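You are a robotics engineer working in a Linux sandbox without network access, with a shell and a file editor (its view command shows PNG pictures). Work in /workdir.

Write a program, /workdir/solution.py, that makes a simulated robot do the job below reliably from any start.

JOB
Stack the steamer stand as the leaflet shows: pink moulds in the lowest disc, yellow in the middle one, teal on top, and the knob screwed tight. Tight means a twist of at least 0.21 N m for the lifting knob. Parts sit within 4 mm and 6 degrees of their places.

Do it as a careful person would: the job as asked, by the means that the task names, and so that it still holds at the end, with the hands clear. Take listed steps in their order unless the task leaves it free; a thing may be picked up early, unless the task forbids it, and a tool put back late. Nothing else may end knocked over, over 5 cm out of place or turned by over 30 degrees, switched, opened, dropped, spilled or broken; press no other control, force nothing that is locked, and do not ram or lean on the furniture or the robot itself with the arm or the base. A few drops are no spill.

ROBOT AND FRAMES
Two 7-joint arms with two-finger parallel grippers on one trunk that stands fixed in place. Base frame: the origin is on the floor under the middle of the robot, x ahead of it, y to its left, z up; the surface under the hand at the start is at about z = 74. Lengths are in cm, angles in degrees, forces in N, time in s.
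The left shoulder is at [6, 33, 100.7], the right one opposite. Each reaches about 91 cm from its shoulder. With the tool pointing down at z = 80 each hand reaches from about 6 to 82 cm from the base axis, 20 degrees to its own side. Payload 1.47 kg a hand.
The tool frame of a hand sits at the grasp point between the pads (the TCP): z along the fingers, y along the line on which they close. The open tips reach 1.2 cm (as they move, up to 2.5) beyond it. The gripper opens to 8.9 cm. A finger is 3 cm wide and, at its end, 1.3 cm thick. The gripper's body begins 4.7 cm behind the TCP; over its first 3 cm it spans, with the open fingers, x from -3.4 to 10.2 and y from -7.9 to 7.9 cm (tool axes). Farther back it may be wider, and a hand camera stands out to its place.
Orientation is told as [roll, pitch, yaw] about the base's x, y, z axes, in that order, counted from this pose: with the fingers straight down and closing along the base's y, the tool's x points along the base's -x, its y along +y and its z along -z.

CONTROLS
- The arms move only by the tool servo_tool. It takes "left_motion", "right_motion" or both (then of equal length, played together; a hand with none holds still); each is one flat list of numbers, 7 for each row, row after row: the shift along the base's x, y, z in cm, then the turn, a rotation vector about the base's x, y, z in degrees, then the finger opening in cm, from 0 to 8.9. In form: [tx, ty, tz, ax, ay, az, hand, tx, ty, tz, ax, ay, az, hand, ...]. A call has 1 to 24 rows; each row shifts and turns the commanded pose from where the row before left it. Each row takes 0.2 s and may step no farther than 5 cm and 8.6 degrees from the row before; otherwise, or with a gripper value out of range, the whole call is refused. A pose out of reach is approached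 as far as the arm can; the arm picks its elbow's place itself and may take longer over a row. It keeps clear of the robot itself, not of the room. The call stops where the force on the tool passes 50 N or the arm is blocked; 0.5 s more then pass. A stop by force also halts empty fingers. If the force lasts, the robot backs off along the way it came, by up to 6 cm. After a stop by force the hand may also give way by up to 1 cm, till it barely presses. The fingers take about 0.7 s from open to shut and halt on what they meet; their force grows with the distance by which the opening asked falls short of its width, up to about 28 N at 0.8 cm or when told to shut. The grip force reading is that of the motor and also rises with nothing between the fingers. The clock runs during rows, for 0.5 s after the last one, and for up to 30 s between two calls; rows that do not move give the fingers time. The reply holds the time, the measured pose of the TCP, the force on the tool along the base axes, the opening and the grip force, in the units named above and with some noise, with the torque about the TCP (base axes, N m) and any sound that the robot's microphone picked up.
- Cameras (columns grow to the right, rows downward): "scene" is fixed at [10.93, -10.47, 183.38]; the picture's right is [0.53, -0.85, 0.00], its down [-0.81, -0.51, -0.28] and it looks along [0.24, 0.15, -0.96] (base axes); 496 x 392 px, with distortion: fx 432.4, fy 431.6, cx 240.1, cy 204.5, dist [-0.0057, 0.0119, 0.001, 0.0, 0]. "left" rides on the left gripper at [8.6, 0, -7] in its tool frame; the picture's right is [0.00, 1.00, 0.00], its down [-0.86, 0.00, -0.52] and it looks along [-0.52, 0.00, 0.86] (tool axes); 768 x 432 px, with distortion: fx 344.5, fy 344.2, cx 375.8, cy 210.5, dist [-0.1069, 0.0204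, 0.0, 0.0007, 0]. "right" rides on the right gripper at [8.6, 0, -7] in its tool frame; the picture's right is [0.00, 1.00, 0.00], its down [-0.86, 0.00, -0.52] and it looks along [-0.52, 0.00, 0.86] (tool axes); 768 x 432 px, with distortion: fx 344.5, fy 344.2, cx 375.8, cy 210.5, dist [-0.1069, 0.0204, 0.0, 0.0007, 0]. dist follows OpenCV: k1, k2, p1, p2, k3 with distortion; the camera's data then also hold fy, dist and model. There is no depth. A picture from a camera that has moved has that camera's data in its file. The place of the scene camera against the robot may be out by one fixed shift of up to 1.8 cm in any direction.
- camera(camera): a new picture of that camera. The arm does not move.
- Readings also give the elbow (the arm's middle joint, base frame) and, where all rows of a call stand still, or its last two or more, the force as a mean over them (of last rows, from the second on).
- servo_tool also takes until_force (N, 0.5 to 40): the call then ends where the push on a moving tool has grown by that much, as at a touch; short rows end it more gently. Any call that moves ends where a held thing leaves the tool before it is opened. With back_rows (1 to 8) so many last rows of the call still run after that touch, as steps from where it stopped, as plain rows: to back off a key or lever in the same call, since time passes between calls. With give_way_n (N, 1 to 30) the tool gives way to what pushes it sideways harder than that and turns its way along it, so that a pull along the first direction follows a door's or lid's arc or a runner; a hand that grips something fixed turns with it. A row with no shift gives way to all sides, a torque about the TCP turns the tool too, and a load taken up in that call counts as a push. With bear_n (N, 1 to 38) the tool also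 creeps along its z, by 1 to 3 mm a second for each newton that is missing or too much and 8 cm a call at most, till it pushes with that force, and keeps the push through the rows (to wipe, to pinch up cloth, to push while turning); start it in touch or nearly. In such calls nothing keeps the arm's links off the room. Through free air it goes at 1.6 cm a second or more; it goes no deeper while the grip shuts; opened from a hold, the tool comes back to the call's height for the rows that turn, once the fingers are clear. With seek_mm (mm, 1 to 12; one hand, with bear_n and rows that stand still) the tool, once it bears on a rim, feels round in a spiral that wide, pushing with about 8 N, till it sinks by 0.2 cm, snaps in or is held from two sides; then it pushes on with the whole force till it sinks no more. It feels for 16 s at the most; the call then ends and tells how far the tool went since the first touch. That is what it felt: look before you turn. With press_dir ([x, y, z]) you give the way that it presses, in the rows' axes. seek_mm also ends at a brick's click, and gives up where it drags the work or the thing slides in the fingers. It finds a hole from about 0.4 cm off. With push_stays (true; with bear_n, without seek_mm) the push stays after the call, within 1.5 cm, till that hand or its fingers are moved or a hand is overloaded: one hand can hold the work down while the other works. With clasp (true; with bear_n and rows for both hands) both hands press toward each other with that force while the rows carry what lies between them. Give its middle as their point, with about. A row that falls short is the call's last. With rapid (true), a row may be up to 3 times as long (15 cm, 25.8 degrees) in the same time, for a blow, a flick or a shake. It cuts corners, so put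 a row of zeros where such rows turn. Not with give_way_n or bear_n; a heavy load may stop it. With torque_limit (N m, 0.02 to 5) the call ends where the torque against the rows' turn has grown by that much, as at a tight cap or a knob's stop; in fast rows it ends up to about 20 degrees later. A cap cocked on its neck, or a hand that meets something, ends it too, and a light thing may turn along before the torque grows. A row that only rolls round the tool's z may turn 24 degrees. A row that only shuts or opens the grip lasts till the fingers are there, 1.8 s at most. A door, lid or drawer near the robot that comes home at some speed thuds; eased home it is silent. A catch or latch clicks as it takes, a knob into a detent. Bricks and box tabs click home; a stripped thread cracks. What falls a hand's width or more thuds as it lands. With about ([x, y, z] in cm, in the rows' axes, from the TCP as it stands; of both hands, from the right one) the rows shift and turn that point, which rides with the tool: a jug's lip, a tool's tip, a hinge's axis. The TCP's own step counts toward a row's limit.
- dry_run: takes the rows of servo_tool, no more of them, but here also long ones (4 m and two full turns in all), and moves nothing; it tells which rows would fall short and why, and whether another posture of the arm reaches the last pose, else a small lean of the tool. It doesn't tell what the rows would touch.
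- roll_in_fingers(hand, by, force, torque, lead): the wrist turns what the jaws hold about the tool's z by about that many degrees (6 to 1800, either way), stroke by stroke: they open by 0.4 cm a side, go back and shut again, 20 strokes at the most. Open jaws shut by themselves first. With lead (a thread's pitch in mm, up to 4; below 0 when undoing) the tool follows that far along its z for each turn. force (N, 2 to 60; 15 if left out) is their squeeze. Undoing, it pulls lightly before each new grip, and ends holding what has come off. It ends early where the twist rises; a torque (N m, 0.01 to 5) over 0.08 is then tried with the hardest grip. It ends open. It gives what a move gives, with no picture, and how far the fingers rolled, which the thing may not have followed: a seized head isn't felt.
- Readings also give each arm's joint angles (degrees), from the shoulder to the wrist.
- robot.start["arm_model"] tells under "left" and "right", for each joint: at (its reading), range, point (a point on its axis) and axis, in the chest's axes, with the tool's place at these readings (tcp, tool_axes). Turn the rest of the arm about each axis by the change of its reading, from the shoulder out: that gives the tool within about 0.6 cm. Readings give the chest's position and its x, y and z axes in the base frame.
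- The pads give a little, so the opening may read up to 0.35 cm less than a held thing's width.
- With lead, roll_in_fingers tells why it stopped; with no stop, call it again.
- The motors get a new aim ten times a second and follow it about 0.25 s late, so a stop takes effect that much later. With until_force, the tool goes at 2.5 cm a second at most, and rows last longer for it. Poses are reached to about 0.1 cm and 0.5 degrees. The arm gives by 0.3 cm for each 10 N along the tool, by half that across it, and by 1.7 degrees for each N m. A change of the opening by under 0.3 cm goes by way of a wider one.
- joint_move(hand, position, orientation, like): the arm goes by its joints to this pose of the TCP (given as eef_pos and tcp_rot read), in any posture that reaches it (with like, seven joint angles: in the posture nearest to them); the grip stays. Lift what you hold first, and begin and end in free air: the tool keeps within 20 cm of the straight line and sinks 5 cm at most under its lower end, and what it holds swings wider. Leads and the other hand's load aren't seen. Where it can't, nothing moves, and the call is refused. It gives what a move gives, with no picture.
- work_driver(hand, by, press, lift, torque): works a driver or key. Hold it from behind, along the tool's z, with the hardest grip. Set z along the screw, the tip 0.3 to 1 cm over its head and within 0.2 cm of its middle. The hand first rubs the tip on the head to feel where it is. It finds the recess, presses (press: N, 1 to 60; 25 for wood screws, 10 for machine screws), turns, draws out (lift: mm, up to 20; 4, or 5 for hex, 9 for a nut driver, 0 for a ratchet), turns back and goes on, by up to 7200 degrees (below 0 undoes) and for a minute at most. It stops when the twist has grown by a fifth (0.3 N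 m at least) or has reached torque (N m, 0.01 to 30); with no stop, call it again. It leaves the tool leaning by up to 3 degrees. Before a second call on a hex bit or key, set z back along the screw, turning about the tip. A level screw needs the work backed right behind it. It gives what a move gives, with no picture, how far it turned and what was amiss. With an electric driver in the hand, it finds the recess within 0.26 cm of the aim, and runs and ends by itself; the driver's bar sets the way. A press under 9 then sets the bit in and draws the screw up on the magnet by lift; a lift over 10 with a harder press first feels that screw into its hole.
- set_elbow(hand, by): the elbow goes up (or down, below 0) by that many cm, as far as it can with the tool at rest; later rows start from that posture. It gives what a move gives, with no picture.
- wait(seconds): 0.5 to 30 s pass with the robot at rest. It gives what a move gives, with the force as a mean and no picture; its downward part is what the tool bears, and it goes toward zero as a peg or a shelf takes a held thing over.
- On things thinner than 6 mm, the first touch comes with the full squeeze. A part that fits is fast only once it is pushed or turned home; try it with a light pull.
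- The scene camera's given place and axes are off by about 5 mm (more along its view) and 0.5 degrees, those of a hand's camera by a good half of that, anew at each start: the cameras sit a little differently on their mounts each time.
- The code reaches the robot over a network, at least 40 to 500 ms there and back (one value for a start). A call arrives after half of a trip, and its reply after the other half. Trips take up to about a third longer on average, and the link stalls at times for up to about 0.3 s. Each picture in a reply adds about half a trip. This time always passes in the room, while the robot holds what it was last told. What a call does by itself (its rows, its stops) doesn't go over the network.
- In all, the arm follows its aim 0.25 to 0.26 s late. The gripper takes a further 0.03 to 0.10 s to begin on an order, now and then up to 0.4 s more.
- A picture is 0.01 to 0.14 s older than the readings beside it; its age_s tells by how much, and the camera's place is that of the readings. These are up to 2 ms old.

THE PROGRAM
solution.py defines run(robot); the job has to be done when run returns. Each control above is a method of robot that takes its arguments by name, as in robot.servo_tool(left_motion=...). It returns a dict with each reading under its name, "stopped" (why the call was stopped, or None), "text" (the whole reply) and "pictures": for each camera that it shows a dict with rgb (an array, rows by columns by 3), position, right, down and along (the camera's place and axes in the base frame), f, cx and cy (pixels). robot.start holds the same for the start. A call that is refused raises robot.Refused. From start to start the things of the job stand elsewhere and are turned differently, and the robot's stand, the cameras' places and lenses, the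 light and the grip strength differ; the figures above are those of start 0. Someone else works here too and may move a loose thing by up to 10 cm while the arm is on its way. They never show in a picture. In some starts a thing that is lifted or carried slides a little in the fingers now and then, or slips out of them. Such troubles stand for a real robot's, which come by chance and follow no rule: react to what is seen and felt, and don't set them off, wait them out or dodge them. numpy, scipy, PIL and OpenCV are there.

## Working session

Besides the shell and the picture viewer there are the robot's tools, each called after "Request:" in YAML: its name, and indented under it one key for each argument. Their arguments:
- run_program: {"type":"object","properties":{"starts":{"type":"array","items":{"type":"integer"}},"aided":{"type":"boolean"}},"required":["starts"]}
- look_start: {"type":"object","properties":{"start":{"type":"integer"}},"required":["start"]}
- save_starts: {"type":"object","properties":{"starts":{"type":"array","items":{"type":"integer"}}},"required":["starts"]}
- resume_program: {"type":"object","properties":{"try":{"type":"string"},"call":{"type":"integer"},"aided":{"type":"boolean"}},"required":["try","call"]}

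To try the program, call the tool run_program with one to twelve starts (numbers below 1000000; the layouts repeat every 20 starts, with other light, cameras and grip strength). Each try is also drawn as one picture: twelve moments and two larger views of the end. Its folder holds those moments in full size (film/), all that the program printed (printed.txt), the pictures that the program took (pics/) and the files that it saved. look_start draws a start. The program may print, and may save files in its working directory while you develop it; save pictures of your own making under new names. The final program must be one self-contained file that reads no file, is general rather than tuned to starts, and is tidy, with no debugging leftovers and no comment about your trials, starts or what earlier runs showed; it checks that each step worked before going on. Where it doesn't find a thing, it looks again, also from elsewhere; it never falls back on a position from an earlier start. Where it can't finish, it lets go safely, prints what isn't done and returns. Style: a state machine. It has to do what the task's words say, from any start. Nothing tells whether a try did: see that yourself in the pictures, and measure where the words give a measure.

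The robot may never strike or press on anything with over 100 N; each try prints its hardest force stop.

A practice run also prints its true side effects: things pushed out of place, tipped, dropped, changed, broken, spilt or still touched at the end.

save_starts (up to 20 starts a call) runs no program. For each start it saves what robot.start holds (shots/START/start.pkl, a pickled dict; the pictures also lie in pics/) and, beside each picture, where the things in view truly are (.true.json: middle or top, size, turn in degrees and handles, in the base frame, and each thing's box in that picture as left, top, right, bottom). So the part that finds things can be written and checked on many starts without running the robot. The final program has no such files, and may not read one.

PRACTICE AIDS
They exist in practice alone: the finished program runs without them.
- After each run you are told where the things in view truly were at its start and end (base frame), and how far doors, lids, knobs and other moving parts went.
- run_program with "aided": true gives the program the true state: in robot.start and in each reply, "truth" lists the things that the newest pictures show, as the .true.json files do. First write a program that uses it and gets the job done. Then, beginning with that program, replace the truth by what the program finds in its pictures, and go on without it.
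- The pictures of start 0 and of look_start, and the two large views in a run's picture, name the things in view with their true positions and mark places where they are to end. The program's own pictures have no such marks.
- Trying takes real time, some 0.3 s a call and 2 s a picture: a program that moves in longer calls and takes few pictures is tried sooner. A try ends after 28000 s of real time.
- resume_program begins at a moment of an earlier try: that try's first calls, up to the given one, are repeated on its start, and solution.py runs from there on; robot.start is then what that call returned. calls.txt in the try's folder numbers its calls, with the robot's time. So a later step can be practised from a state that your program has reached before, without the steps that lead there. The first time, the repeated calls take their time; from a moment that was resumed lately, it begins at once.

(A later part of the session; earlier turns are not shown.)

View /workdir/dev/m0.png

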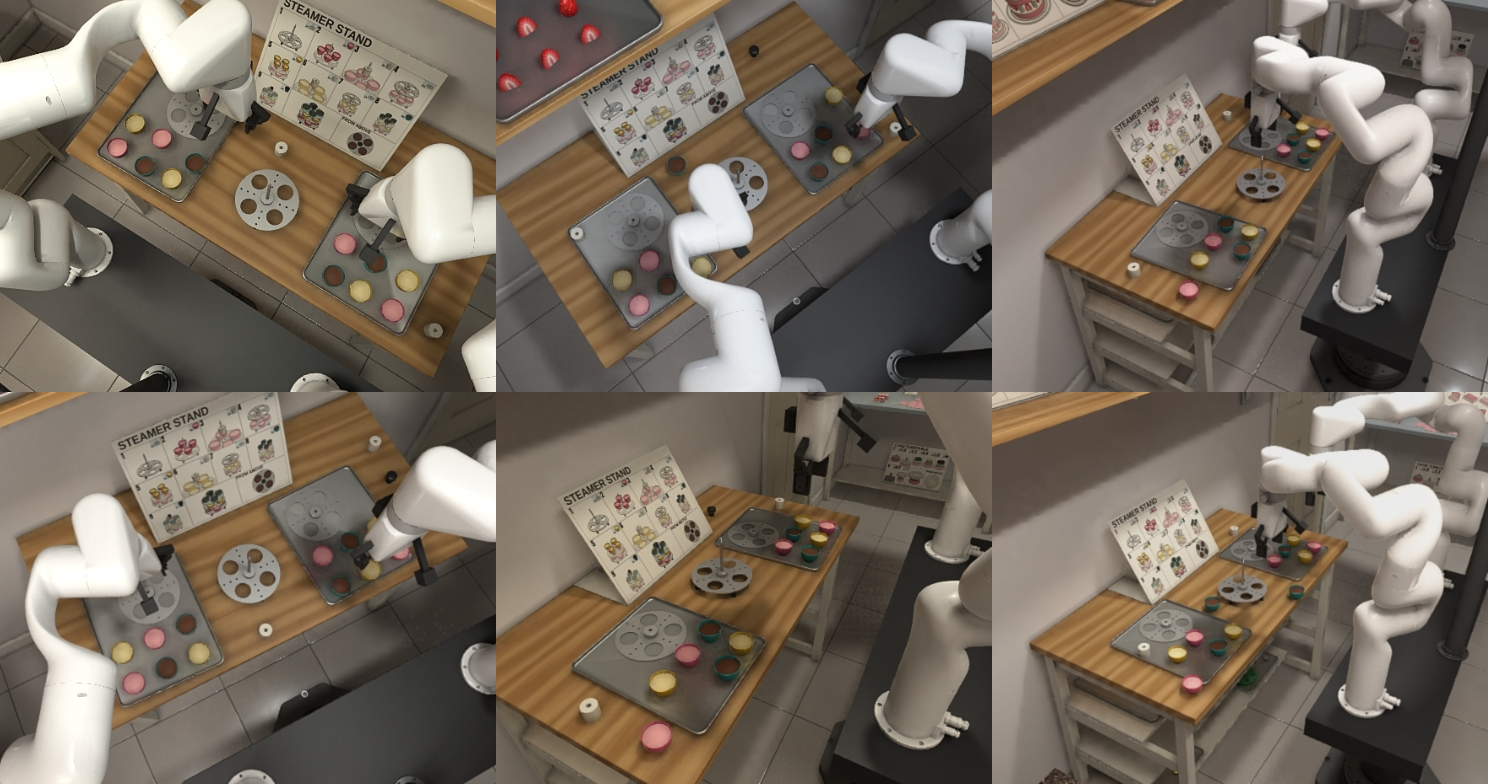

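View /workdir/dev/m1.png

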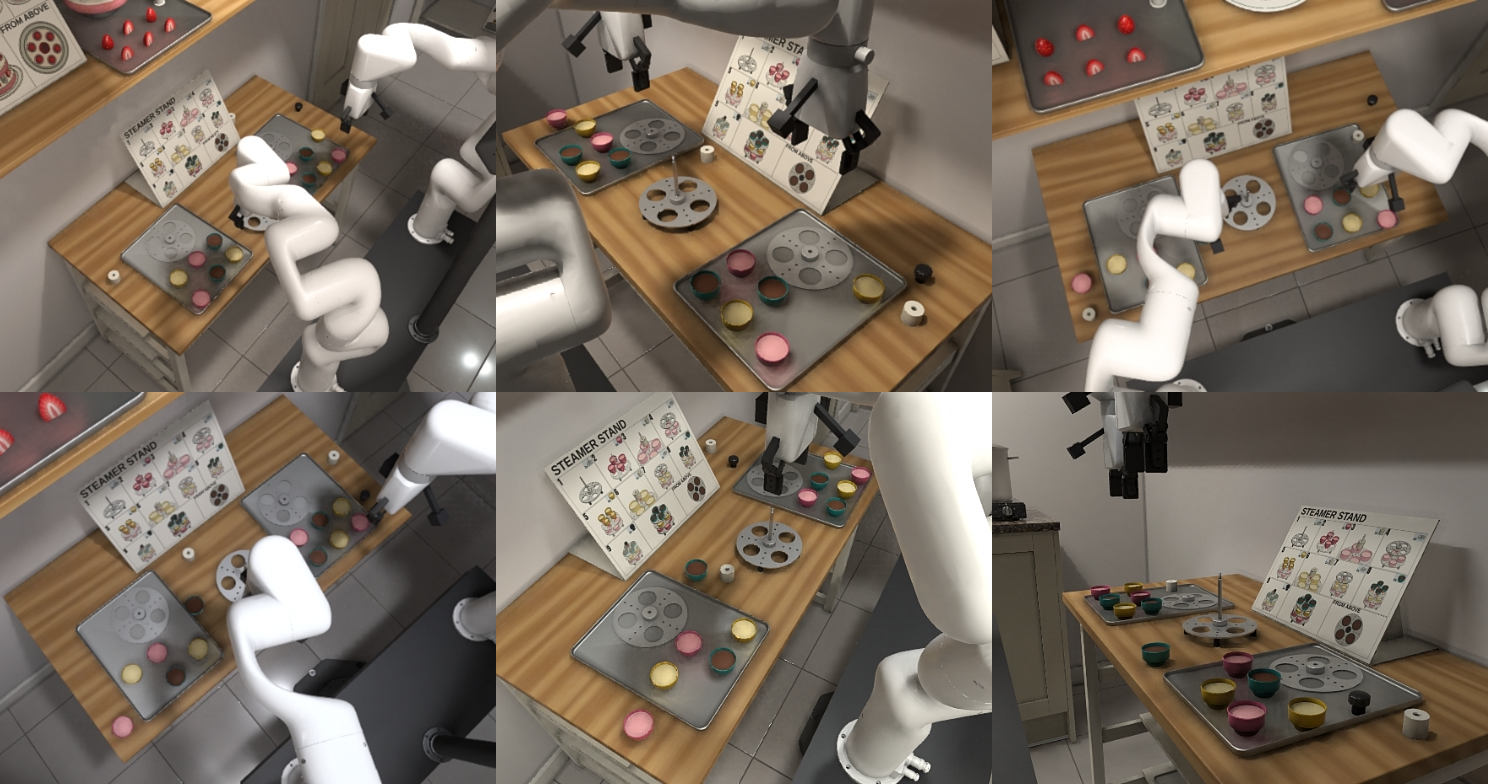

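View /workdir/dev/m2.png

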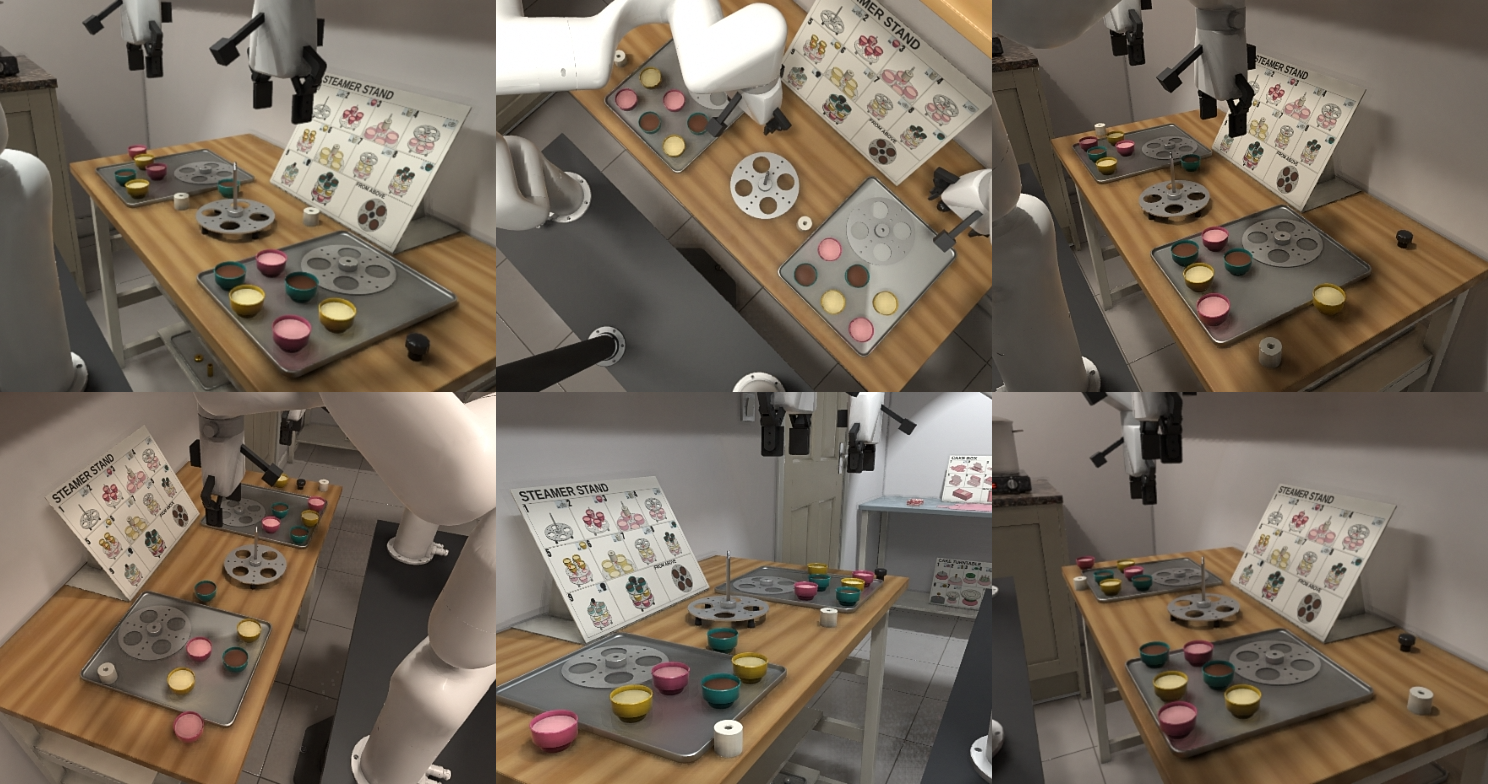

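```bash
cd /workdir; cat > dev/a.py <<'E'
import json,glob,pickle,cv2,numpy as np
for s in range(20):
    T={}
    for c in ['scene','left','right']:
        for t in json.load(open(f'shots/{s}/pics/000_{c}.true.json'))['things']:
            T[(t['name'],tuple(t['centre']))]=t
    st=pickle.load(open(f'shots/{s}/start.pkl','rb'))
    print(s,len(T),set(k[0] for k in T if 'mould' not in k[0]), st['left_eef_pos'],st['left_tcp_rot'],st['right_eef_pos'],st['right_tcp_rot'],st['chest position'], st['pictures']['left']['f'], st['pictures']['left']['rgb'].shape)
    print('   ',[ (k[0][0],k[1][0],k[1][1]) for k in T if 'mould' in k[0]])
print({k:v for k,v in st['pictures']['left'].items() if k!='rgb'})
E
python3 dev/a.py
```

```text
0 16 {'spacer sleeve', 'steamer stand', 'steamer disc'} [44.15, 13.82, 105.87] [0.0, 0.0, 0.0] [41.01, -21.49, 103.91] [0.0, -0.1, 0.0] [0.0, -0.01, 100.69] 344.5 (432, 768, 3)
    [('p', 32.6, 42.6), ('p', 40.9, 34.2), ('p', 33.3, -38.1), ('p', 41.5, -20.9), ('y', 32.9, 25.4), ('y', 40.8, 42.8), ('y', 33.3, -29.5), ('y', 41.5, -38.1), ('t', 32.2, 33.3), ('t', 39.8, 22.5), ('t', 33.0, -22.3)]
1 16 {'spacer sleeve', 'steamer stand', 'steamer disc'} [41.74, 19.98, 102.46] [0.0, 0.0, 0.0] [40.23, -22.85, 105.19] [0.0, 0.0, 0.0] [0.01, 0.0, 100.71] 344.5 (432, 768, 3)
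    [('p', 42.6, 44.9), ('p', 50.8, 36.3), ('p', 46.2, -34.2), ('p', 51.5, -15.9), ('y', 40.9, 26.2), ('y', 50.8, 44.9), ('y', 43.3, -24.5), ('y', 59.3, -35.0), ('t', 42.6, 36.3), ('t', 69.0, 14.8), ('t', 43.3, -15.9)]
2 16 {'spacer sleeve', 'steamer stand', 'steamer disc'} [43.35, 16.22, 106.06] [0.0, 0.0, 0.0] [56.47, -30.3, 101.64] [0.0, -0.1, -0.1] [-0.0, 0.02, 100.71] 344.5 (432, 768, 3)
    [('p', 46.6, 54.7), ('p', 49.9, 35.3), ('p', 42.4, -35.4), ('p', 50.8, -18.3), ('y', 42.2, 26.3), ('y', 49.5, 43.9), ('y', 42.5, -26.8), ('y', 50.6, -35.5), ('t', 40.5, 34.7), ('t', 50.4, 26.7), ('t', 42.6, -18.2)]
3 16 {'spacer sleeve', 'steamer stand', 'steamer disc'} [56.05, 33.12, 101.09] [0.0, -0.1, 0.1] [37.64, -10.78, 106.73] [0.0, 0.0, 0.0] [0.0, -0.0, 100.7] 344.5 (432, 768, 3)
    [('p', 42.1, 46.5), ('p', 50.0, 37.6), ('p', 42.3, -29.9), ('p', 50.1, -11.0), ('y', 41.4, 29.4), ('y', 50.3, 46.2), ('y', 41.0, -20.1), ('y', 50.7, -28.2), ('t', 41.8, 37.9), ('t', 49.6, 29.1), ('t', 40.8, -11.0)]
4 16 {'spacer sleeve', 'steamer stand', 'steamer disc'} [35.57, 16.39, 109.68] [0.0, 0.0, 0.0] [44.39, -13.1, 106.1] [0.0, 0.0, 0.0] [-0.0, -0.01, 100.68] 344.5 (432, 768, 3)
    [('p', 44.5, 59.3), ('p', 50.3, 40.8), ('p', 41.7, -26.5), ('p', 49.4, -9.1), ('y', 42.0, 32.4), ('y', 50.4, 49.4), ('y', 41.5, -17.9), ('y', 49.9, -26.3), ('t', 41.2, 40.0), ('t', 50.2, 32.2), ('t', 41.2, -9.3)]
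5 16 {'spacer sleeve', 'steamer stand', 'steamer disc'} [43.3, 16.33, 101.91] [0.0, 0.0, 0.0] [43.28, -16.48, 104.6] [0.0, -0.1, 0.0] [-0.02, 0.01, 100.7] 344.5 (432, 768, 3)
    [('p', 46.3, 52.7), ('p', 56.5, 36.5), ('p', 48.3, -33.1), ('p', 56.5, -15.9), ('y', 48.3, 27.9), ('y', 56.5, 45.1), ('y', 48.3, -24.5), ('y', 57.5, -34.1), ('t', 48.3, 36.5), ('t', 61.7, 18.4), ('t', 41.3, -1.9)]
6 16 {'spacer sleeve', 'steamer stand', 'steamer disc'} [43.94, 14.54, 99.94] [0.0, 0.0, 0.0] [37.57, -27.0, 109.25] [0.0, 0.0, 0.0] [0.01, 0.01, 100.7] 344.5 (432, 768, 3)
    [('p', 45.7, 35.0), ('p', 55.9, 25.6), ('p', 45.9, -39.9), ('p', 55.7, -23.3), ('y', 47.9, 16.8), ('y', 55.6, 34.2), ('y', 46.2, -31.4), ('y', 57.4, -43.6), ('t', 47.7, 25.4), ('t', 56.1, 17.0), ('t', 47.5, -23.5)]
7 16 {'spacer sleeve', 'steamer stand', 'steamer disc'} [45.85, 6.36, 102.58] [0.0, 0.0, 0.0] [54.71, -34.98, 103.39] [0.0, -0.1, 0.1] [0.0, 0.02, 100.7] 344.5 (432, 768, 3)
    [('p', 43.1, 44.8), ('p', 46.5, 26.5), ('p', 38.3, -43.1), ('p', 46.5, -25.9), ('y', 38.3, 17.9), ('y', 46.5, 35.1), ('y', 38.3, -34.5), ('y', 59.7, -45.0), ('t', 38.3, 26.5), ('t', 46.5, 17.9), ('t', 38.3, -25.9)]
8 16 {'spacer sleeve', 'steamer stand', 'steamer disc'} [44.05, 14.23, 102.71] [0.0, 0.0, 0.0] [39.58, -23.94, 107.35] [0.0, 0.0, 0.1] [0.01, 0.01, 100.71] 344.5 (432, 768, 3)
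    [('p', 44.5, 50.5), ('p', 46.5, 31.5), ('p', 35.0, -35.4), ('p', 45.4, -17.1), ('y', 38.3, 22.9), ('y', 46.5, 40.1), ('y', 37.1, -25.6), ('y', 45.1, -34.3), ('t', 38.3, 31.5), ('t', 47.1, 15.0), ('t', 37.2, -17.0)]
9 16 {'spacer sleeve', 'steamer stand', 'steamer disc'} [42.99, 17.16, 107.26] [0.0, 0.0, 0.0] [42.29, -18.8, 107.3] [0.0, -0.1, 0.0] [-0.01, 0.01, 100.71] 344.5 (432, 768, 3)
    [('p', 47.3, 60.0), ('p', 56.5, 41.5), ('p', 48.3, -28.1), ('p', 56.5, -10.9), ('y', 50.1, 32.3), ('y', 56.5, 50.1), ('y', 48.3, -19.5), ('y', 55.5, -27.5), ('t', 48.3, 41.5), ('t', 60.5, 25.4), ('t', 48.3, -10.9)]
10 16 {'spacer sleeve', 'steamer stand', 'steamer disc'} [37.82, 10.18, 109.19] [0.0, 0.0, 0.0] [44.81, -29.13, 102.37] [0.0, 0.0, 0.0] [0.0, -0.02, 100.7] 344.5 (432, 768, 3)
    [('p', 44.8, 50.5), ('p', 46.5, 31.5), ('p', 35.8, -41.5), ('p', 44.9, -24.4), ('y', 38.3, 22.9), ('y', 46.5, 40.1), ('y', 36.9, -33.3), ('y', 45.6, -44.3), ('t', 38.3, 31.5), ('t', 56.7, 13.2), ('t', 36.7, -24.7)]
11 16 {'spacer sleeve', 'steamer stand', 'steamer disc'} [42.58, 18.15, 104.71] [0.0, 0.0, 0.0] [36.59, -13.93, 110.08] [0.0, 0.0, 0.0] [-0.01, 0.0, 100.69] 344.5 (432, 768, 3)
    [('p', 43.0, 46.8), ('p', 50.9, 35.9), ('p', 43.3, -33.1), ('p', 51.5, -15.9), ('y', 43.6, 25.6), ('y', 52.2, 46.4), ('y', 43.3, -24.5), ('y', 51.2, -36.2), ('t', 42.7, 35.9), ('t', 50.9, 27.3), ('t', 40.9, -3.5)]
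12 16 {'spacer sleeve', 'steamer stand', 'steamer disc'} [38.43, 7.54, 105.61] [0.0, 0.0, 0.0] [44.71, -29.67, 104.78] [0.0, 0.0, 0.0] [-0.0, -0.01, 100.69] 344.5 (432, 768, 3)
    [('p', 48.0, 44.9), ('p', 46.5, 26.5), ('p', 38.3, -43.1), ('p', 46.5, -25.9), ('y', 38.3, 17.9), ('y', 46.5, 35.1), ('y', 37.0, -33.4), ('y', 46.5, -43.1), ('t', 38.3, 26.5), ('t', 57.4, 8.5), ('t', 38.3, -25.9)]
13 16 {'spacer sleeve', 'steamer stand', 'steamer disc'} [45.34, 9.31, 101.36] [0.0, 0.0, 0.1] [58.3, -30.82, 100.04] [0.0, 0.0, 0.0] [-0.01, 0.0, 100.68] 344.5 (432, 768, 3)
    [('p', 33.3, 40.1), ('p', 41.5, 31.5), ('p', 33.3, -38.1), ('p', 41.5, -20.9), ('y', 33.3, 22.9), ('y', 41.5, 40.1), ('y', 33.3, -29.5), ('y', 41.5, -38.1), ('t', 33.3, 31.5), ('t', 41.5, 22.9), ('t', 33.3, -20.9)]
14 16 {'spacer sleeve', 'steamer stand', 'steamer disc'} [37.44, 11.44, 107.91] [0.0, 0.0, 0.0] [43.12, -16.74, 101.5] [0.0, 0.0, 0.0] [-0.0, -0.01, 100.71] 344.5 (432, 768, 3)
    [('p', 33.3, 45.1), ('p', 41.5, 36.5), ('p', 31.6, -32.7), ('p', 41.5, -15.9), ('y', 33.3, 27.9), ('y', 41.5, 45.1), ('y', 33.3, -24.5), ('y', 49.4, -40.5), ('t', 33.3, 36.5), ('t', 53.5, 18.6), ('t', 34.3, -16.9)]
15 16 {'spacer sleeve', 'steamer stand', 'steamer disc'} [45.75, 6.86, 103.12] [0.0, 0.0, 0.0] [44.08, -36.83, 101.05] [0.0, 0.0, 0.0] [0.0, 0.01, 100.71] 344.5 (432, 768, 3)
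    [('p', 41.0, 38.4), ('p', 46.5, 21.5), ('p', 35.8, -45.0), ('p', 45.9, -28.9), ('y', 38.3, 12.9), ('y', 46.5, 30.1), ('y', 35.8, -36.3), ('y', 51.0, -57.0), ('t', 38.3, 21.5), ('t', 52.7, 3.8), ('t', 36.8, -26.8)]
16 16 {'spacer sleeve', 'steamer stand', 'steamer disc'} [42.21, 18.93, 107.88] [0.0, 0.0, 0.0] [43.4, -25.41, 103.44] [0.0, 0.0, 0.0] [-0.01, -0.02, 100.71] 344.5 (432, 768, 3)
    [('p', 55.5, 54.3), ('p', 51.5, 36.5), ('p', 43.3, -33.1), ('p', 51.5, -15.9), ('y', 43.3, 27.9), ('y', 51.5, 45.1), ('y', 43.3, -24.5), ('y', 56.0, -35.6), ('t', 43.3, 36.5), ('t', 52.9, 19.2), ('t', 41.9, -16.3)]
17 16 {'spacer sleeve', 'steamer stand', 'steamer disc'} [45.52, 8.38, 99.94] [0.0, 0.0, 0.0] [39.73, -23.77, 110.75] [0.0, -0.2, 0.0] [0.01, 0.02, 100.7] 344.5 (432, 768, 3)
    [('p', 36.5, 45.0), ('p', 46.5, 26.5), ('p', 34.1, -42.9), ('p', 44.3, -25.6), ('y', 38.3, 17.9), ('y', 46.5, 35.1), ('y', 36.1, -34.2), ('y', 44.3, -42.8), ('t', 38.3, 26.5), ('t', 46.5, 17.9), ('t', 37.1, -22.7)]
18 16 {'spacer sleeve', 'steamer stand', 'steamer disc'} [38.86, 25.05, 106.78] [0.0, -0.1, 0.0] [45.12, -10.29, 102.08] [0.0, 0.0, 0.0] [-0.01, -0.02, 100.72] 344.5 (432, 768, 3)
    [('p', 55.4, 59.4), ('p', 51.5, 41.5), ('p', 42.1, -27.1), ('p', 49.8, -9.6), ('y', 43.3, 32.9), ('y', 51.5, 50.1), ('y', 41.9, -18.5), ('y', 50.6, -28.9), ('t', 41.9, 41.4), ('t', 51.5, 32.9), ('t', 41.6, -9.9)]
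19 16 {'spacer sleeve', 'steamer stand', 'steamer disc'} [45.65, 7.61, 101.25] [0.0, 0.0, 0.0] [41.62, -32.47, 106.49] [0.0, 0.0, 0.0] [0.01, 0.01, 100.69] 344.5 (432, 768, 3)
    [('p', 40.5, 38.3), ('p', 51.5, 21.5), ('p', 43.3, -48.1), ('p', 51.5, -30.9), ('y', 43.3, 12.9), ('y', 51.5, 30.1), ('y', 43.3, -39.5), ('y', 51.5, -48.1), ('t', 43.3, 21.5), ('t', 54.0, 5.3), ('t', 41.4, -28.2)]
{'position': array([ 36.97,   7.58, 108.23]), 'right': array([-2.3e-03,  1.0e+00,  7.0e-04]), 'down': array([0.8564, 0.0016, 0.5163]), 'along': array([ 0.5163,  0.0018, -0.8564]), 'f': 344.5, 'cx': 375.8, 'cy': 210.5, 'fy': 344.2, 'dist': array([-0.1069,  0.0204,  0.    ,  0.0007,  0.    ]), 'model': 'radial', 'age_s': 0.031}
```

```bash
cd /workdir; cat > dev/lib0.py <<'E'
import numpy as np, cv2, pickle, math
from scipy.spatial.transform import Rotation as Rot
R0=np.diag([-1.,1,-1])
def rpy(a): return Rot.from_euler('xyz',a,degrees=True)
class Rig:
    def __init__(s,robot):
        s.r=robot; s.last=robot.start; s.n=0
        s.open={h:min(8.9,robot.start[h+'_opening']) for h in('left','right')}
    def pos(s,h): return np.array(s.last[h+'_eef_pos'],float)
    def rot(s,h): return rpy(s.last[h+'_tcp_rot'])
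    def call(s,name,**kw):
        s.last=getattr(s.r,name)(**kw); return s.last
    def show(s,h,tag=''):
        L=s.last
        print(tag,'t',L['time'],h,L[h+'_eef_pos'],L[h+'_tcp_rot'],'F',L[h+'_force'],'T',L[h+'_wrist_torque'],'o',L[h+'_opening'],'g',L[h+'_gripper_force'],'stop',L['stopped'],'pics',list(L.get('pictures',{})))
    def move(s,h,p=None,a=None,o=None,step=3.0,**kw):
        p0=s.pos(h); r0=s.rot(h)
        d=np.zeros(3) if p is None else np.array(p,float)-p0
        v=np.zeros(3) if a is None else np.degrees((rpy(a)*r0.inv()).as_rotvec())
        if o is not None: s.open[h]=o
        n=int(max(1,math.ceil(np.linalg.norm(d)/step),math.ceil(np.linalg.norm(v)/8)))
        row=[float(x) for x in list(d/n)+list(v/n)+[s.open[h]]]
        while n>0:
            k=min(n,24); n-=k
            s.call('servo_tool',**{h+'_motion':row*k},**kw)
            if s.last['stopped']: break
        s.show(h,'move'); return s.last
    def pic(s,c,name):
        r=s.r.camera(camera=c); p=r['pictures'][c]
        cv2.imwrite(name+'.png',p['rgb'][...,::-1]); pickle.dump(p,open(name+'.pkl','wb')); return p
E
cat dev/lib0.py > solution.py; cat >> solution.py <<'E'
def run(robot):
    g=Rig(robot)
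    print([k for k in dir(robot)])
    g.move('right',[45,-35,105])
    print(g.last['text']); print(g.last.keys())
    g.move('left',[50,3,103],[0,-30,0]); g.pic('left','a_leaf0')
    g.move('left',[56,8,100],[0,-30,0]); g.pic('left','a_leaf1')
    g.move('left',[56,-4,100],[0,-30,0]); g.pic('left','a_leaf2')
    g.move('left',[56,-4,92],[0,-30,0]); g.pic('left','a_leaf3')
    g.move('left',[56,8,92],[0,-30,0]); g.pic('left','a_leaf4')
    g.move('left',[45,2,100],[0,0,0]);
    g.move('left',[40,1.6,92],[0,0,0]); g.pic('left','a_stand0')
    g.move('left',[30,1.6,92],[0,-20,0]);
    g.move('left',[28,1.6,81],[0,-45,0]); g.pic('left','a_stand1')
    g.move('left',[30,1.6,95],[0,-20,0]);
    g.move('left',[50,31,95],[0,0,0]);
    g.move('left',[53.5,31.6,83],[0,0,0]); g.pic('left','a_disc0')
    g.move('left',[50,31,95],[0,0,0]);
    g.move('right',[58,-42,95]); g.pic('right','a_knob0')
    print(g.last['text'])
E
```

```text
(no output)
```

Request:
run_program:
  starts: [0]
  aided: true

```text
start 0: the program ran to its end; ended at 28 s after 24 calls; force stops 0; side effects: none; picture: runs/002_start0/film.png
truly, at the start (base frame, cm): steamer stand middle [41.5, 1.6, 81.0], turned -172.0 degrees; pink cake mould middle [32.6, 42.6, 76.0], turned -89.0 degrees; pink cake mould middle [40.9, 34.2, 76.0], turned -89.0 degrees; pink cake mould middle [33.3, -38.1, 76.0], turned -90.0 degrees; pink cake mould middle [41.5, -20.9, 76.0], turned -90.0 degrees; spacer sleeve middle [55.7, 5.7, 75.5], turned 166.0 degrees; steamer disc middle [53.5, 31.6, 75.2], turned -89.0 degrees; yellow cake mould middle [32.9, 25.4, 76.0], turned -89.0 degrees; yellow cake mould middle [40.8, 42.8, 76.0], turned -89.0 degrees; yellow cake mould middle [33.3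, -29.5, 76.0], turned -90.0 degrees; yellow cake mould middle [41.5, -38.1, 76.0], turned -90.0 degrees; spacer sleeve middle [34.6, -48.8, 75.5], turned -134.0 degrees; steamer disc middle [54.0, -26.7, 75.2], turned -90.0 degrees; teal cake mould middle [32.2, 33.3, 76.0], turned -162.0 degrees; teal cake mould middle [39.8, 22.5, 76.0], turned 89.0 degrees; teal cake mould middle [33.0, -22.3, 76.0], turned -19.0 degrees
truly, at the end (base frame, cm): steamer stand middle [41.5, 1.6, 81.0], turned -172.0 degrees; pink cake mould middle [32.6, 42.6, 76.0], turned -89.0 degrees; pink cake mould middle [40.9, 34.2, 76.0], turned -89.0 degrees; pink cake mould middle [33.3, -38.1, 76.0], turned -90.0 degrees; pink cake mould middle [41.5, -20.9, 76.0], turned -90.0 degrees; spacer sleeve middle [55.7, 5.7, 75.5], turned 166.0 degrees; steamer disc middle [53.5, 31.6, 75.2], turned -89.0 degrees; yellow cake mould middle [32.9, 25.4, 76.0], turned -89.0 degrees; yellow cake mould middle [40.8, 42.8, 76.0], turned -89.0 degrees; yellow cake mould middle [33.3, -29.5, 76.0], turned -90.0 degrees; yellow cake mould middle [41.5, -38.1, 76.0], turned -90.0 degrees; spacer sleeve middle [34.6, -48.8, 75.5], turned -134.0 degrees; steamer disc middle [54.0, -26.7, 75.2], turned -90.0 degrees; teal cake mould middle [32.2, 33.3, 76.0], turned -162.0 degrees; teal cake mould middle [39.8, 22.5, 76.0], turned 89.0 degrees; teal cake mould middle [33.0, -22.3, 76.0], turned -19.0 degrees
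0, 0.4, 0.7] T [0.02, -0.04, 0.01] o 8.89 g 0.1 stop None pics []
move t 4.5 left [55.85, 7.99, 99.97] [0.0, -29.8, -0.1] F [-1.1, -0.5, -0.4] T [0.01, 0.0, -0.01] o 8.89 g 0.0 stop None pics []
move t 5.9 left [56.1, -3.98, 100.26] [-0.1, -30.6, 0.1] F [-0.7, 0.3, 0.8] T [0.0, 0.05, -0.03] o 8.89 g 0.0 stop None pics []
move t 7.2 left [56.18, -3.92, 91.73] [0.1, -29.8, -0.1] F [1.0, 0.7, -0.5] T [0.02, -0.02, 0.02] o 8.89 g 0.1 stop None pics []
move t 9.5 left [55.74, 7.84, 91.92] [-0.1, -30.0, 0.0] F [-0.6, 0.9, 0.3] T [0.0, -0.01, 0.01] o 8.89 g 0.1 stop None pics []
move t 11.9 left [45.39, 2.01, 100.27] [0.0, -0.2, -0.2] F [-0.3, -0.1, 0.0] T [-0.02, -0.02, 0.0] o 8.89 g 0.0 stop None pics []
move t 13.4 left [39.92, 1.55, 91.73] [0.1, 0.4, 0.3] F [-0.4, 0.1, -0.1] T [0.01, -0.04, 0.01] o 8.89 g 0.1 stop None pics []
move t 14.9 left [29.8, 1.69, 92.37] [-0.1, -20.4, 0.2] F [-0.1, 0.8, 1.0] T [-0.01, 0.01, -0.01] o 8.89 g 0.0 stop None pics []
move t 16.4 left [27.86, 1.37, 81.02] [0.4, -44.7, -0.5] F [0.2, 0.2, 0.1] T [-0.02, 0.0, 0.0] o 8.89 g 0.1 stop None pics []
move t 18.2 left [30.12, 1.87, 94.84] [-0.3, -19.9, -0.1] F [-0.4, 0.6, 0.0] T [0.01, 0.02, 0.01] o 8.89 g 0.1 stop None pics []
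move t 21.3 left [49.77, 31.09, 95.06] [0.1, -0.2, 0.4] F [-0.1, -0.4, -1.0] T [0.0, 0.0, -0.04] o 8.89 g 0.1 stop None pics []
move t 24.0 left [53.63, 31.51, 83.03] [0.0, 0.1, -0.3] F [-0.1, 0.4, 0.2] T [0.03, 0.0, 0.0] o 8.89 g 0.1 stop None pics []
move t 25.7 left [50.02, 31.14, 94.67] [0.1, -0.5, 0.1] F [-0.6, -1.5, 0.3] T [0.02, -0.01, 0.0] o 8.89 g 0.0 stop None pics []
move t 27.4 right [57.47, -41.68, 95.04] [0.0, 0.1, 0.1] F [-0.4, 0.2, 0.4] T [-0.05, -0.01, -0.02] o 8.88 g 0.1 stop None pics []
time: 27.4
left_eef_pos: [50.04, 31.17, 94.69]
left_tcp_rot: [0.1, -0.4, 0.2]
left_force: [-0.1, 0.0, -0.3]
left_wrist_torque: [0.0, 0.0, -0.01]
left_opening: 8.89
left_gripper_force: 0.1
left_joint angles: [84.0, -21.0, -75.4, 124.5, -23.1, 62.7, -159.3]
left_elbow: [9.84, 42.59, 128.42]
right_eef_pos: [57.47, -41.68, 95.04]
right_tcp_rot: [0.0, 0.1, 0.1]
right_force: [-0.4, 0.2, 0.4]
right_wrist_torque: [-0.05, -0.01, -0.02]
right_opening: 8.88
right_gripper_force: 0.1
right_joint angles: [104.8, -38.1, -97.9, 104.0, -39.4, 74.3, -162.6]
right_elbow: [15.95, -49.57, 123.33]
right joints allow a turn about the tool's z of: [360.0, -20.0]
chest position: [0.0, -0.0, 100.69]
chest axes: [[1.0, 0.0001, 0.0001], [-0.0001, 1.0, -0.0001], [-0.0001, 0.0001, 1.0]]
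```

```bash
cd /workdir; ls -R runs/002_start0 | head -70; head -c 2500 runs/002_start0/printed.txt; cat runs/002_start0/calls.txt | head -10; python3 -c "
import cv2,numpy as np
d='runs/002_start0/'
import glob
f=lambda n: cv2.imread(glob.glob(d+'**/'+n+'.png',recursive=True)[0])[::-1,::-1]
cv2.imwrite('dev/v.png',np.vstack([np.hstack([f('a_leaf1'),f('a_leaf2')]),np.hstack([f('a_leaf4'),f('a_leaf3')])]))
cv2.imwrite('dev/v2.png',np.vstack([np.hstack([f('a_stand0'),f('a_stand1')]),np.hstack([f('a_disc0'),f('a_knob0')])]))
"
```

```text
runs/002_start0:
a_disc0.pkl
a_disc0.png
a_knob0.pkl
a_knob0.png
a_leaf0.pkl
a_leaf0.png
a_leaf1.pkl
a_leaf1.png
a_leaf2.pkl
a_leaf2.png
a_leaf3.pkl
a_leaf3.png
a_leaf4.pkl
a_leaf4.png
a_stand0.pkl
a_stand0.png
a_stand1.pkl
a_stand1.png
calls.txt
film
film.png
pics
printed.txt
solution.py

runs/002_start0/film:
00_0s.png
01_0s.png
02_6s.png
03_6s.png
04_12s.png
05_12s.png
06_18s.png
07_18s.png
08_24s.png
09_24s.png
10_28s.png
11_28s.png

runs/002_start0/pics:
000_left.json
000_left.png
000_right.json
000_right.png
000_scene.json
000_scene.png
003_left.json
003_left.png
005_left.json
005_left.png
008_left.json
008_left.png
010_left.json
010_left.png
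012_left.json
012_left.png
016_left.json
016_left.png
019_left.json
019_left.png
025_left.json
025_left.png
028_right.json
028_right.png
['Refused', '__class__', '__delattr__', '__dict__', '__dir__', '__doc__', '__eq__', '__firstlineno__', '__format__', '__ge__', '__getattr__', '__getattribute__', '__getstate__', '__gt__', '__hash__', '__init__', '__init_subclass__', '__le__', '__lt__', '__module__', '__ne__', '__new__', '__reduce__', '__reduce_ex__', '__repr__', '__setattr__', '__sizeof__', '__static_attributes__', '__str__', '__subclasshook__', '__weakref__', '_answer', '_n', 'start']
move t 1.6 right [45.31, -35.4, 104.75] [0.1, 0.0, 0.0] F [0.9, 0.0, -0.4] T [0.01, -0.02, -0.02] o 8.88 g 0.1 stop None pics []
time: 1.6
left_eef_pos: [44.15, 13.82, 105.86]
left_tcp_rot: [0.0, 0.0, 0.0]
left_force: [-0.5, 0.4, -1.1]
left_wrist_torque: [0.01, 0.01, 0.0]
left_opening: 8.89
left_gripper_force: 0.2
left_joint angles: [50.2, -11.0, -21.3, 112.8, -4.0, 77.5, -149.8]
left_elbow: [7.09, 34.78, 130.71]
right_eef_pos: [45.31, -35.4, 104.75]
right_tcp_rot: [0.1, 0.0, 0.0]
right_force: [0.9, 0.0, -0.4]
right_wrist_torque: [0.01, -0.02, -0.02]
right_opening: 8.88
right_gripper_force: 0.1
right_joint angles: [73.5, -39.8, -57.1, 118.6, -32.5, 86.4, -154.1]
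right_elbow: [5.45, -50.04, 124.87]
right joints allow a turn about the tool's z of: [360.0, -50.0]
chest position: [0.0, -0.01, 100.69]
chest axes: [[1.0, 0.0, 0.0], [0.0, 1.0, 0.0], [0.0, 0.0, 1.0]]
dict_keys(['stopped', 'text', 'time', 'left_eef_pos', 'left_tcp_rot', 'left_force', 'left_wrist_torque', 'left_opening', 'left_gripper_force', 'left_joint angles', 'left_elbow', 'right_eef_pos', 'right_tcp_rot', 'right_force', 'right_wrist_torque', 'right_opening', 'right_gripper_force', 'right_joint angles', 'right_elbow', "right joints allow a turn about the tool's z of", 'chest position', 'chest axes', 'truth', 'pictures'])
move t 3.2 left [50.09, 3.02, 102.9] [0.1, -29.8, 0.1] F [0.0, 0.4, 0.7] T [0.02, -0.04, 0.01] o 8.89 g 0.1 stop None pics []
move t 4.5 left [55.85, 7.99, 99.97] [0.0, -29.8, -0.1] F [-1.1, -0.5, -0.4] T [0.01, 0.0, -0.01] o 8.89 g 0.0 stop None pics []
move t 5.9 left [56.1, -3.98, 100.26] [-0.1, -30.6, 0.1] F [-0.7, 0.3, 0.8] T [0.0, 0.05, -0.03] o 8.89 g 0.0 stop None pics []
move t 7.2 left [56.18, -3.92, 91.73] [0.1, -29.8, -0.1] F [1.0, 0.7, -0.5] T [0.02, -0.02, 0.02] o 8.89 g 0.1 stop None pics []
move t 9.5 left [55.74, 7.84, 91.92] [-0.1, -30.0, 0.0] F [-0.6, 0.9, 0.3] T [0.0, -0.01, 0.01] o 8.89 g 0.1 stop None pics []
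move t 11.9 left [45.39, 2.01, 100.27] [0.0, -0.2, -0.2] F [-0.3, -0.1, 0.0] T [-0.02, -0.02, 0.0] o 1 1.6 s servo_tool
2 3.2 s servo_tool
3 3.2 s camera
4 4.5 s servo_tool
5 4.5 s camera
6 5.9 s servo_tool
7 6.0 s camera
8 7.2 s servo_tool
9 7.3 s camera
10 9.5 s servo_tool
```

View /workdir/dev/v.png

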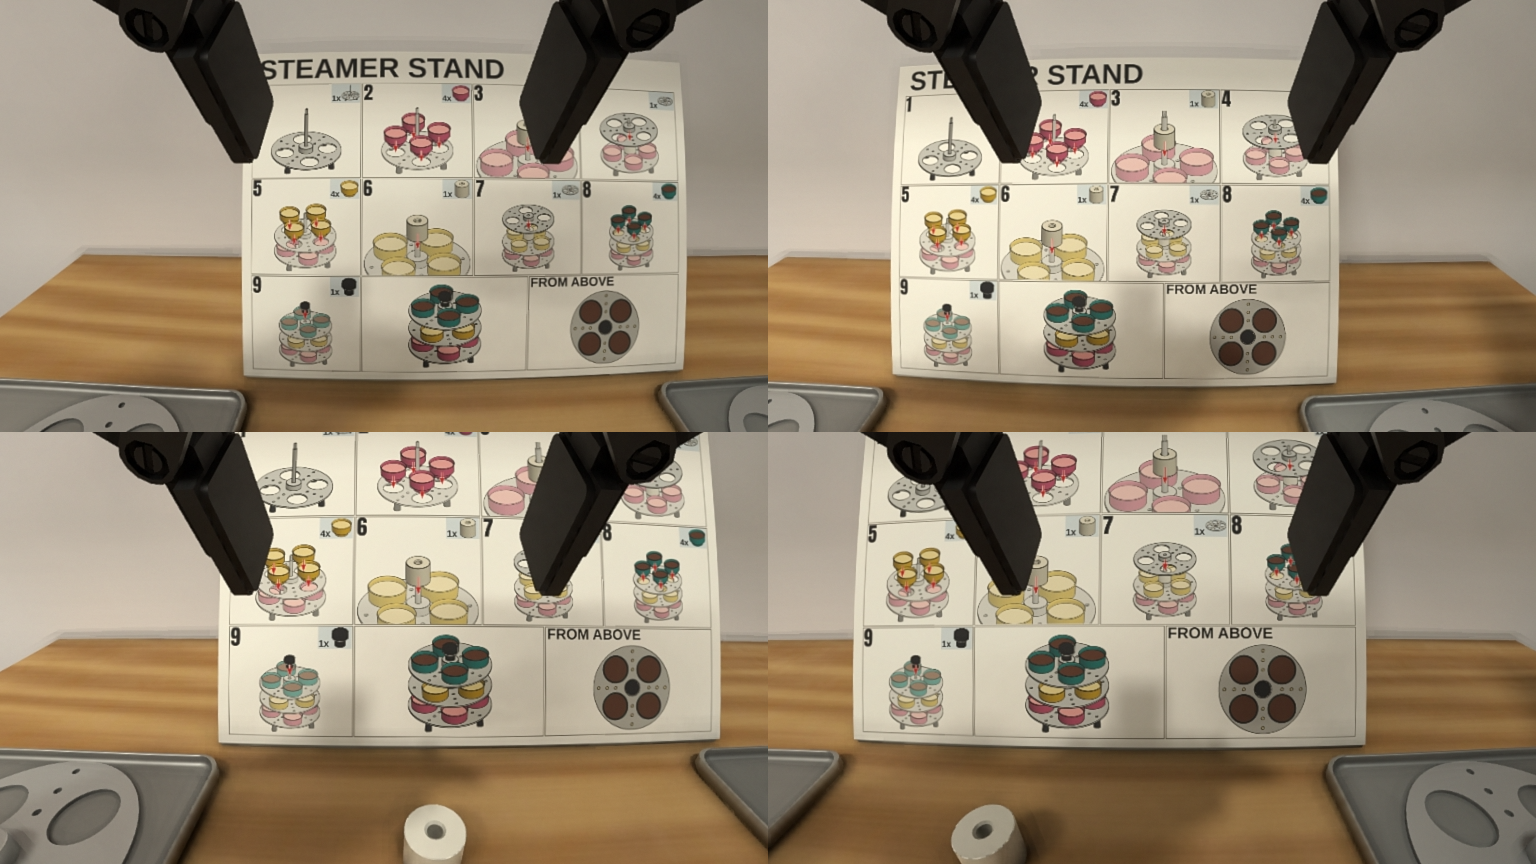

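View /workdir/dev/v2.png

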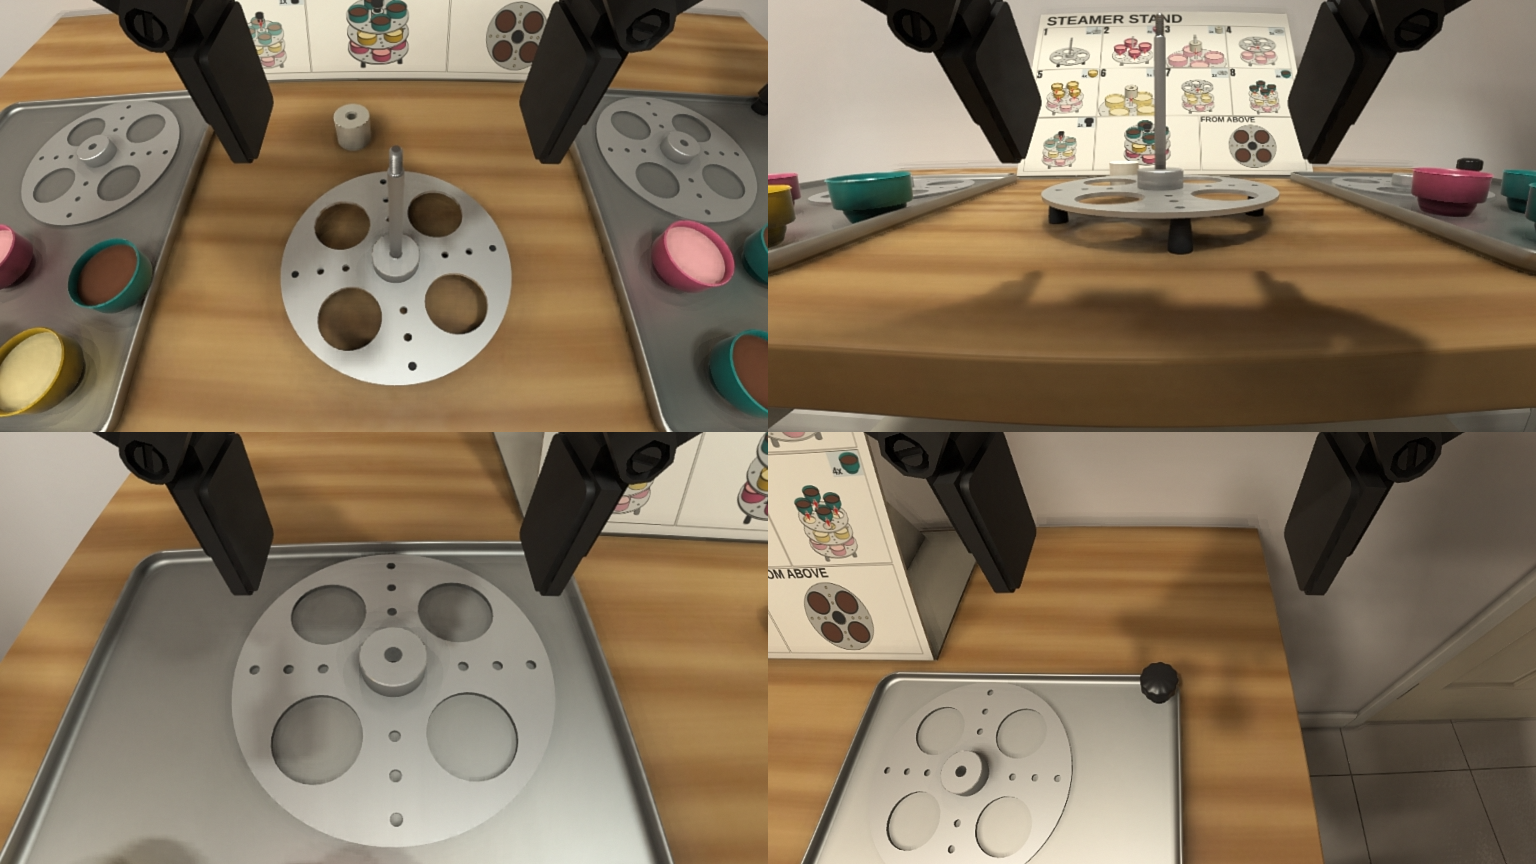

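View /workdir/runs/002_start0/film.png

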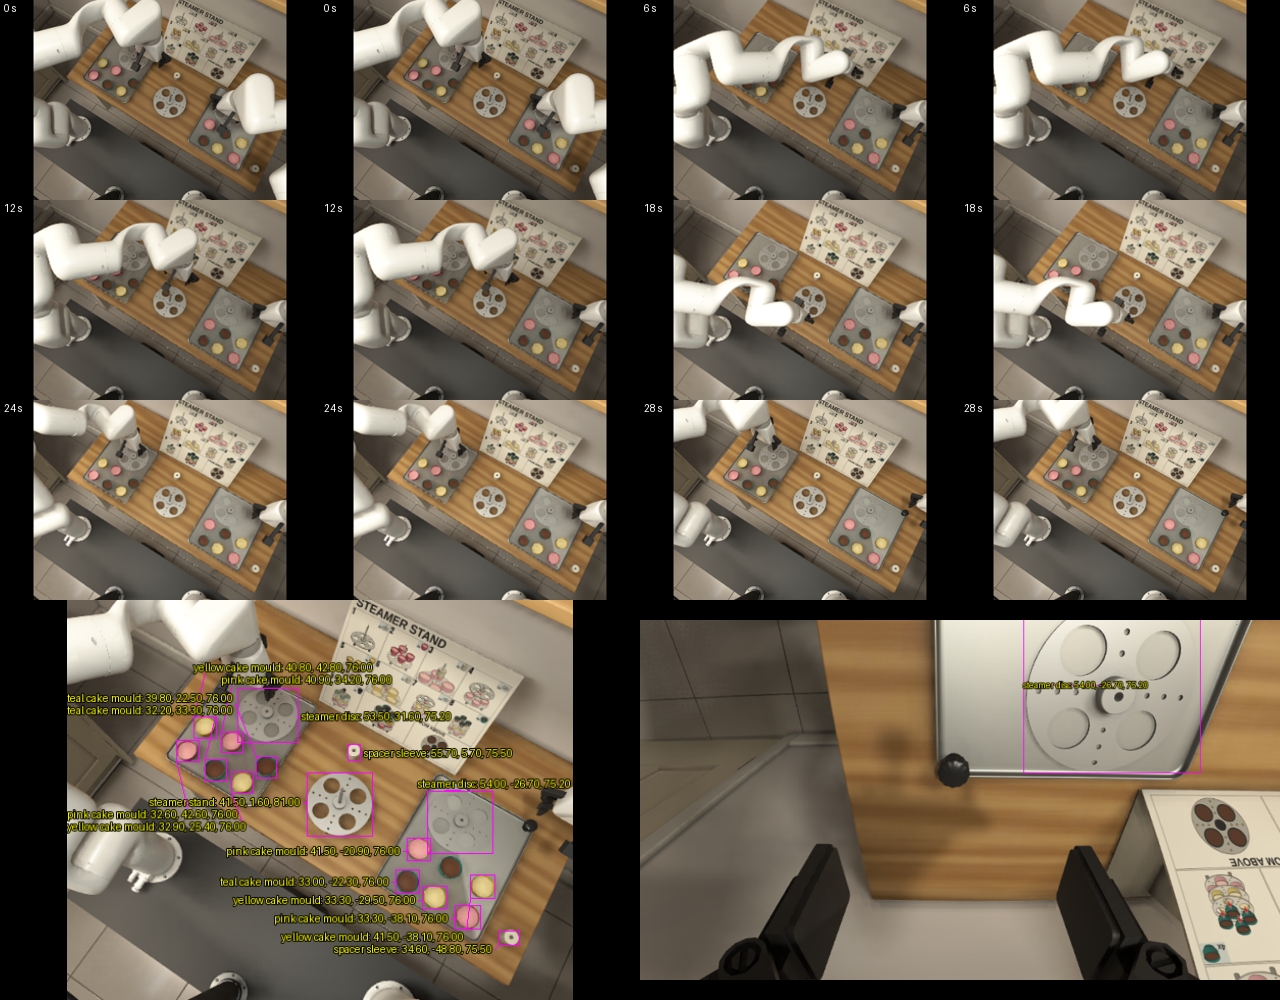

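```bash
cd /workdir; python3 -c "
import cv2,numpy as np
d='runs/002_start0/'
f=lambda n: np.ascontiguousarray(cv2.imread(d+n+'.png')[::-1,::-1])
z=lambda im,k: cv2.resize(im,None,fx=k,fy=k,interpolation=cv2.INTER_CUBIC)
a=z(f('a_leaf1')[80:380,240:690],3.3)
cv2.imwrite('dev/v.png',a)
b=z(f('a_stand1')[0:270,40:760],2.1)
c=z(f('a_stand0')[120:400,260:540],2.7)
e=z(f('a_disc0')[140:320,300:480],4.2)
cv2.imwrite('dev/v2.png',np.vstack([b,np.hstack([c,e])]))
"
```

```text
(no output)
```

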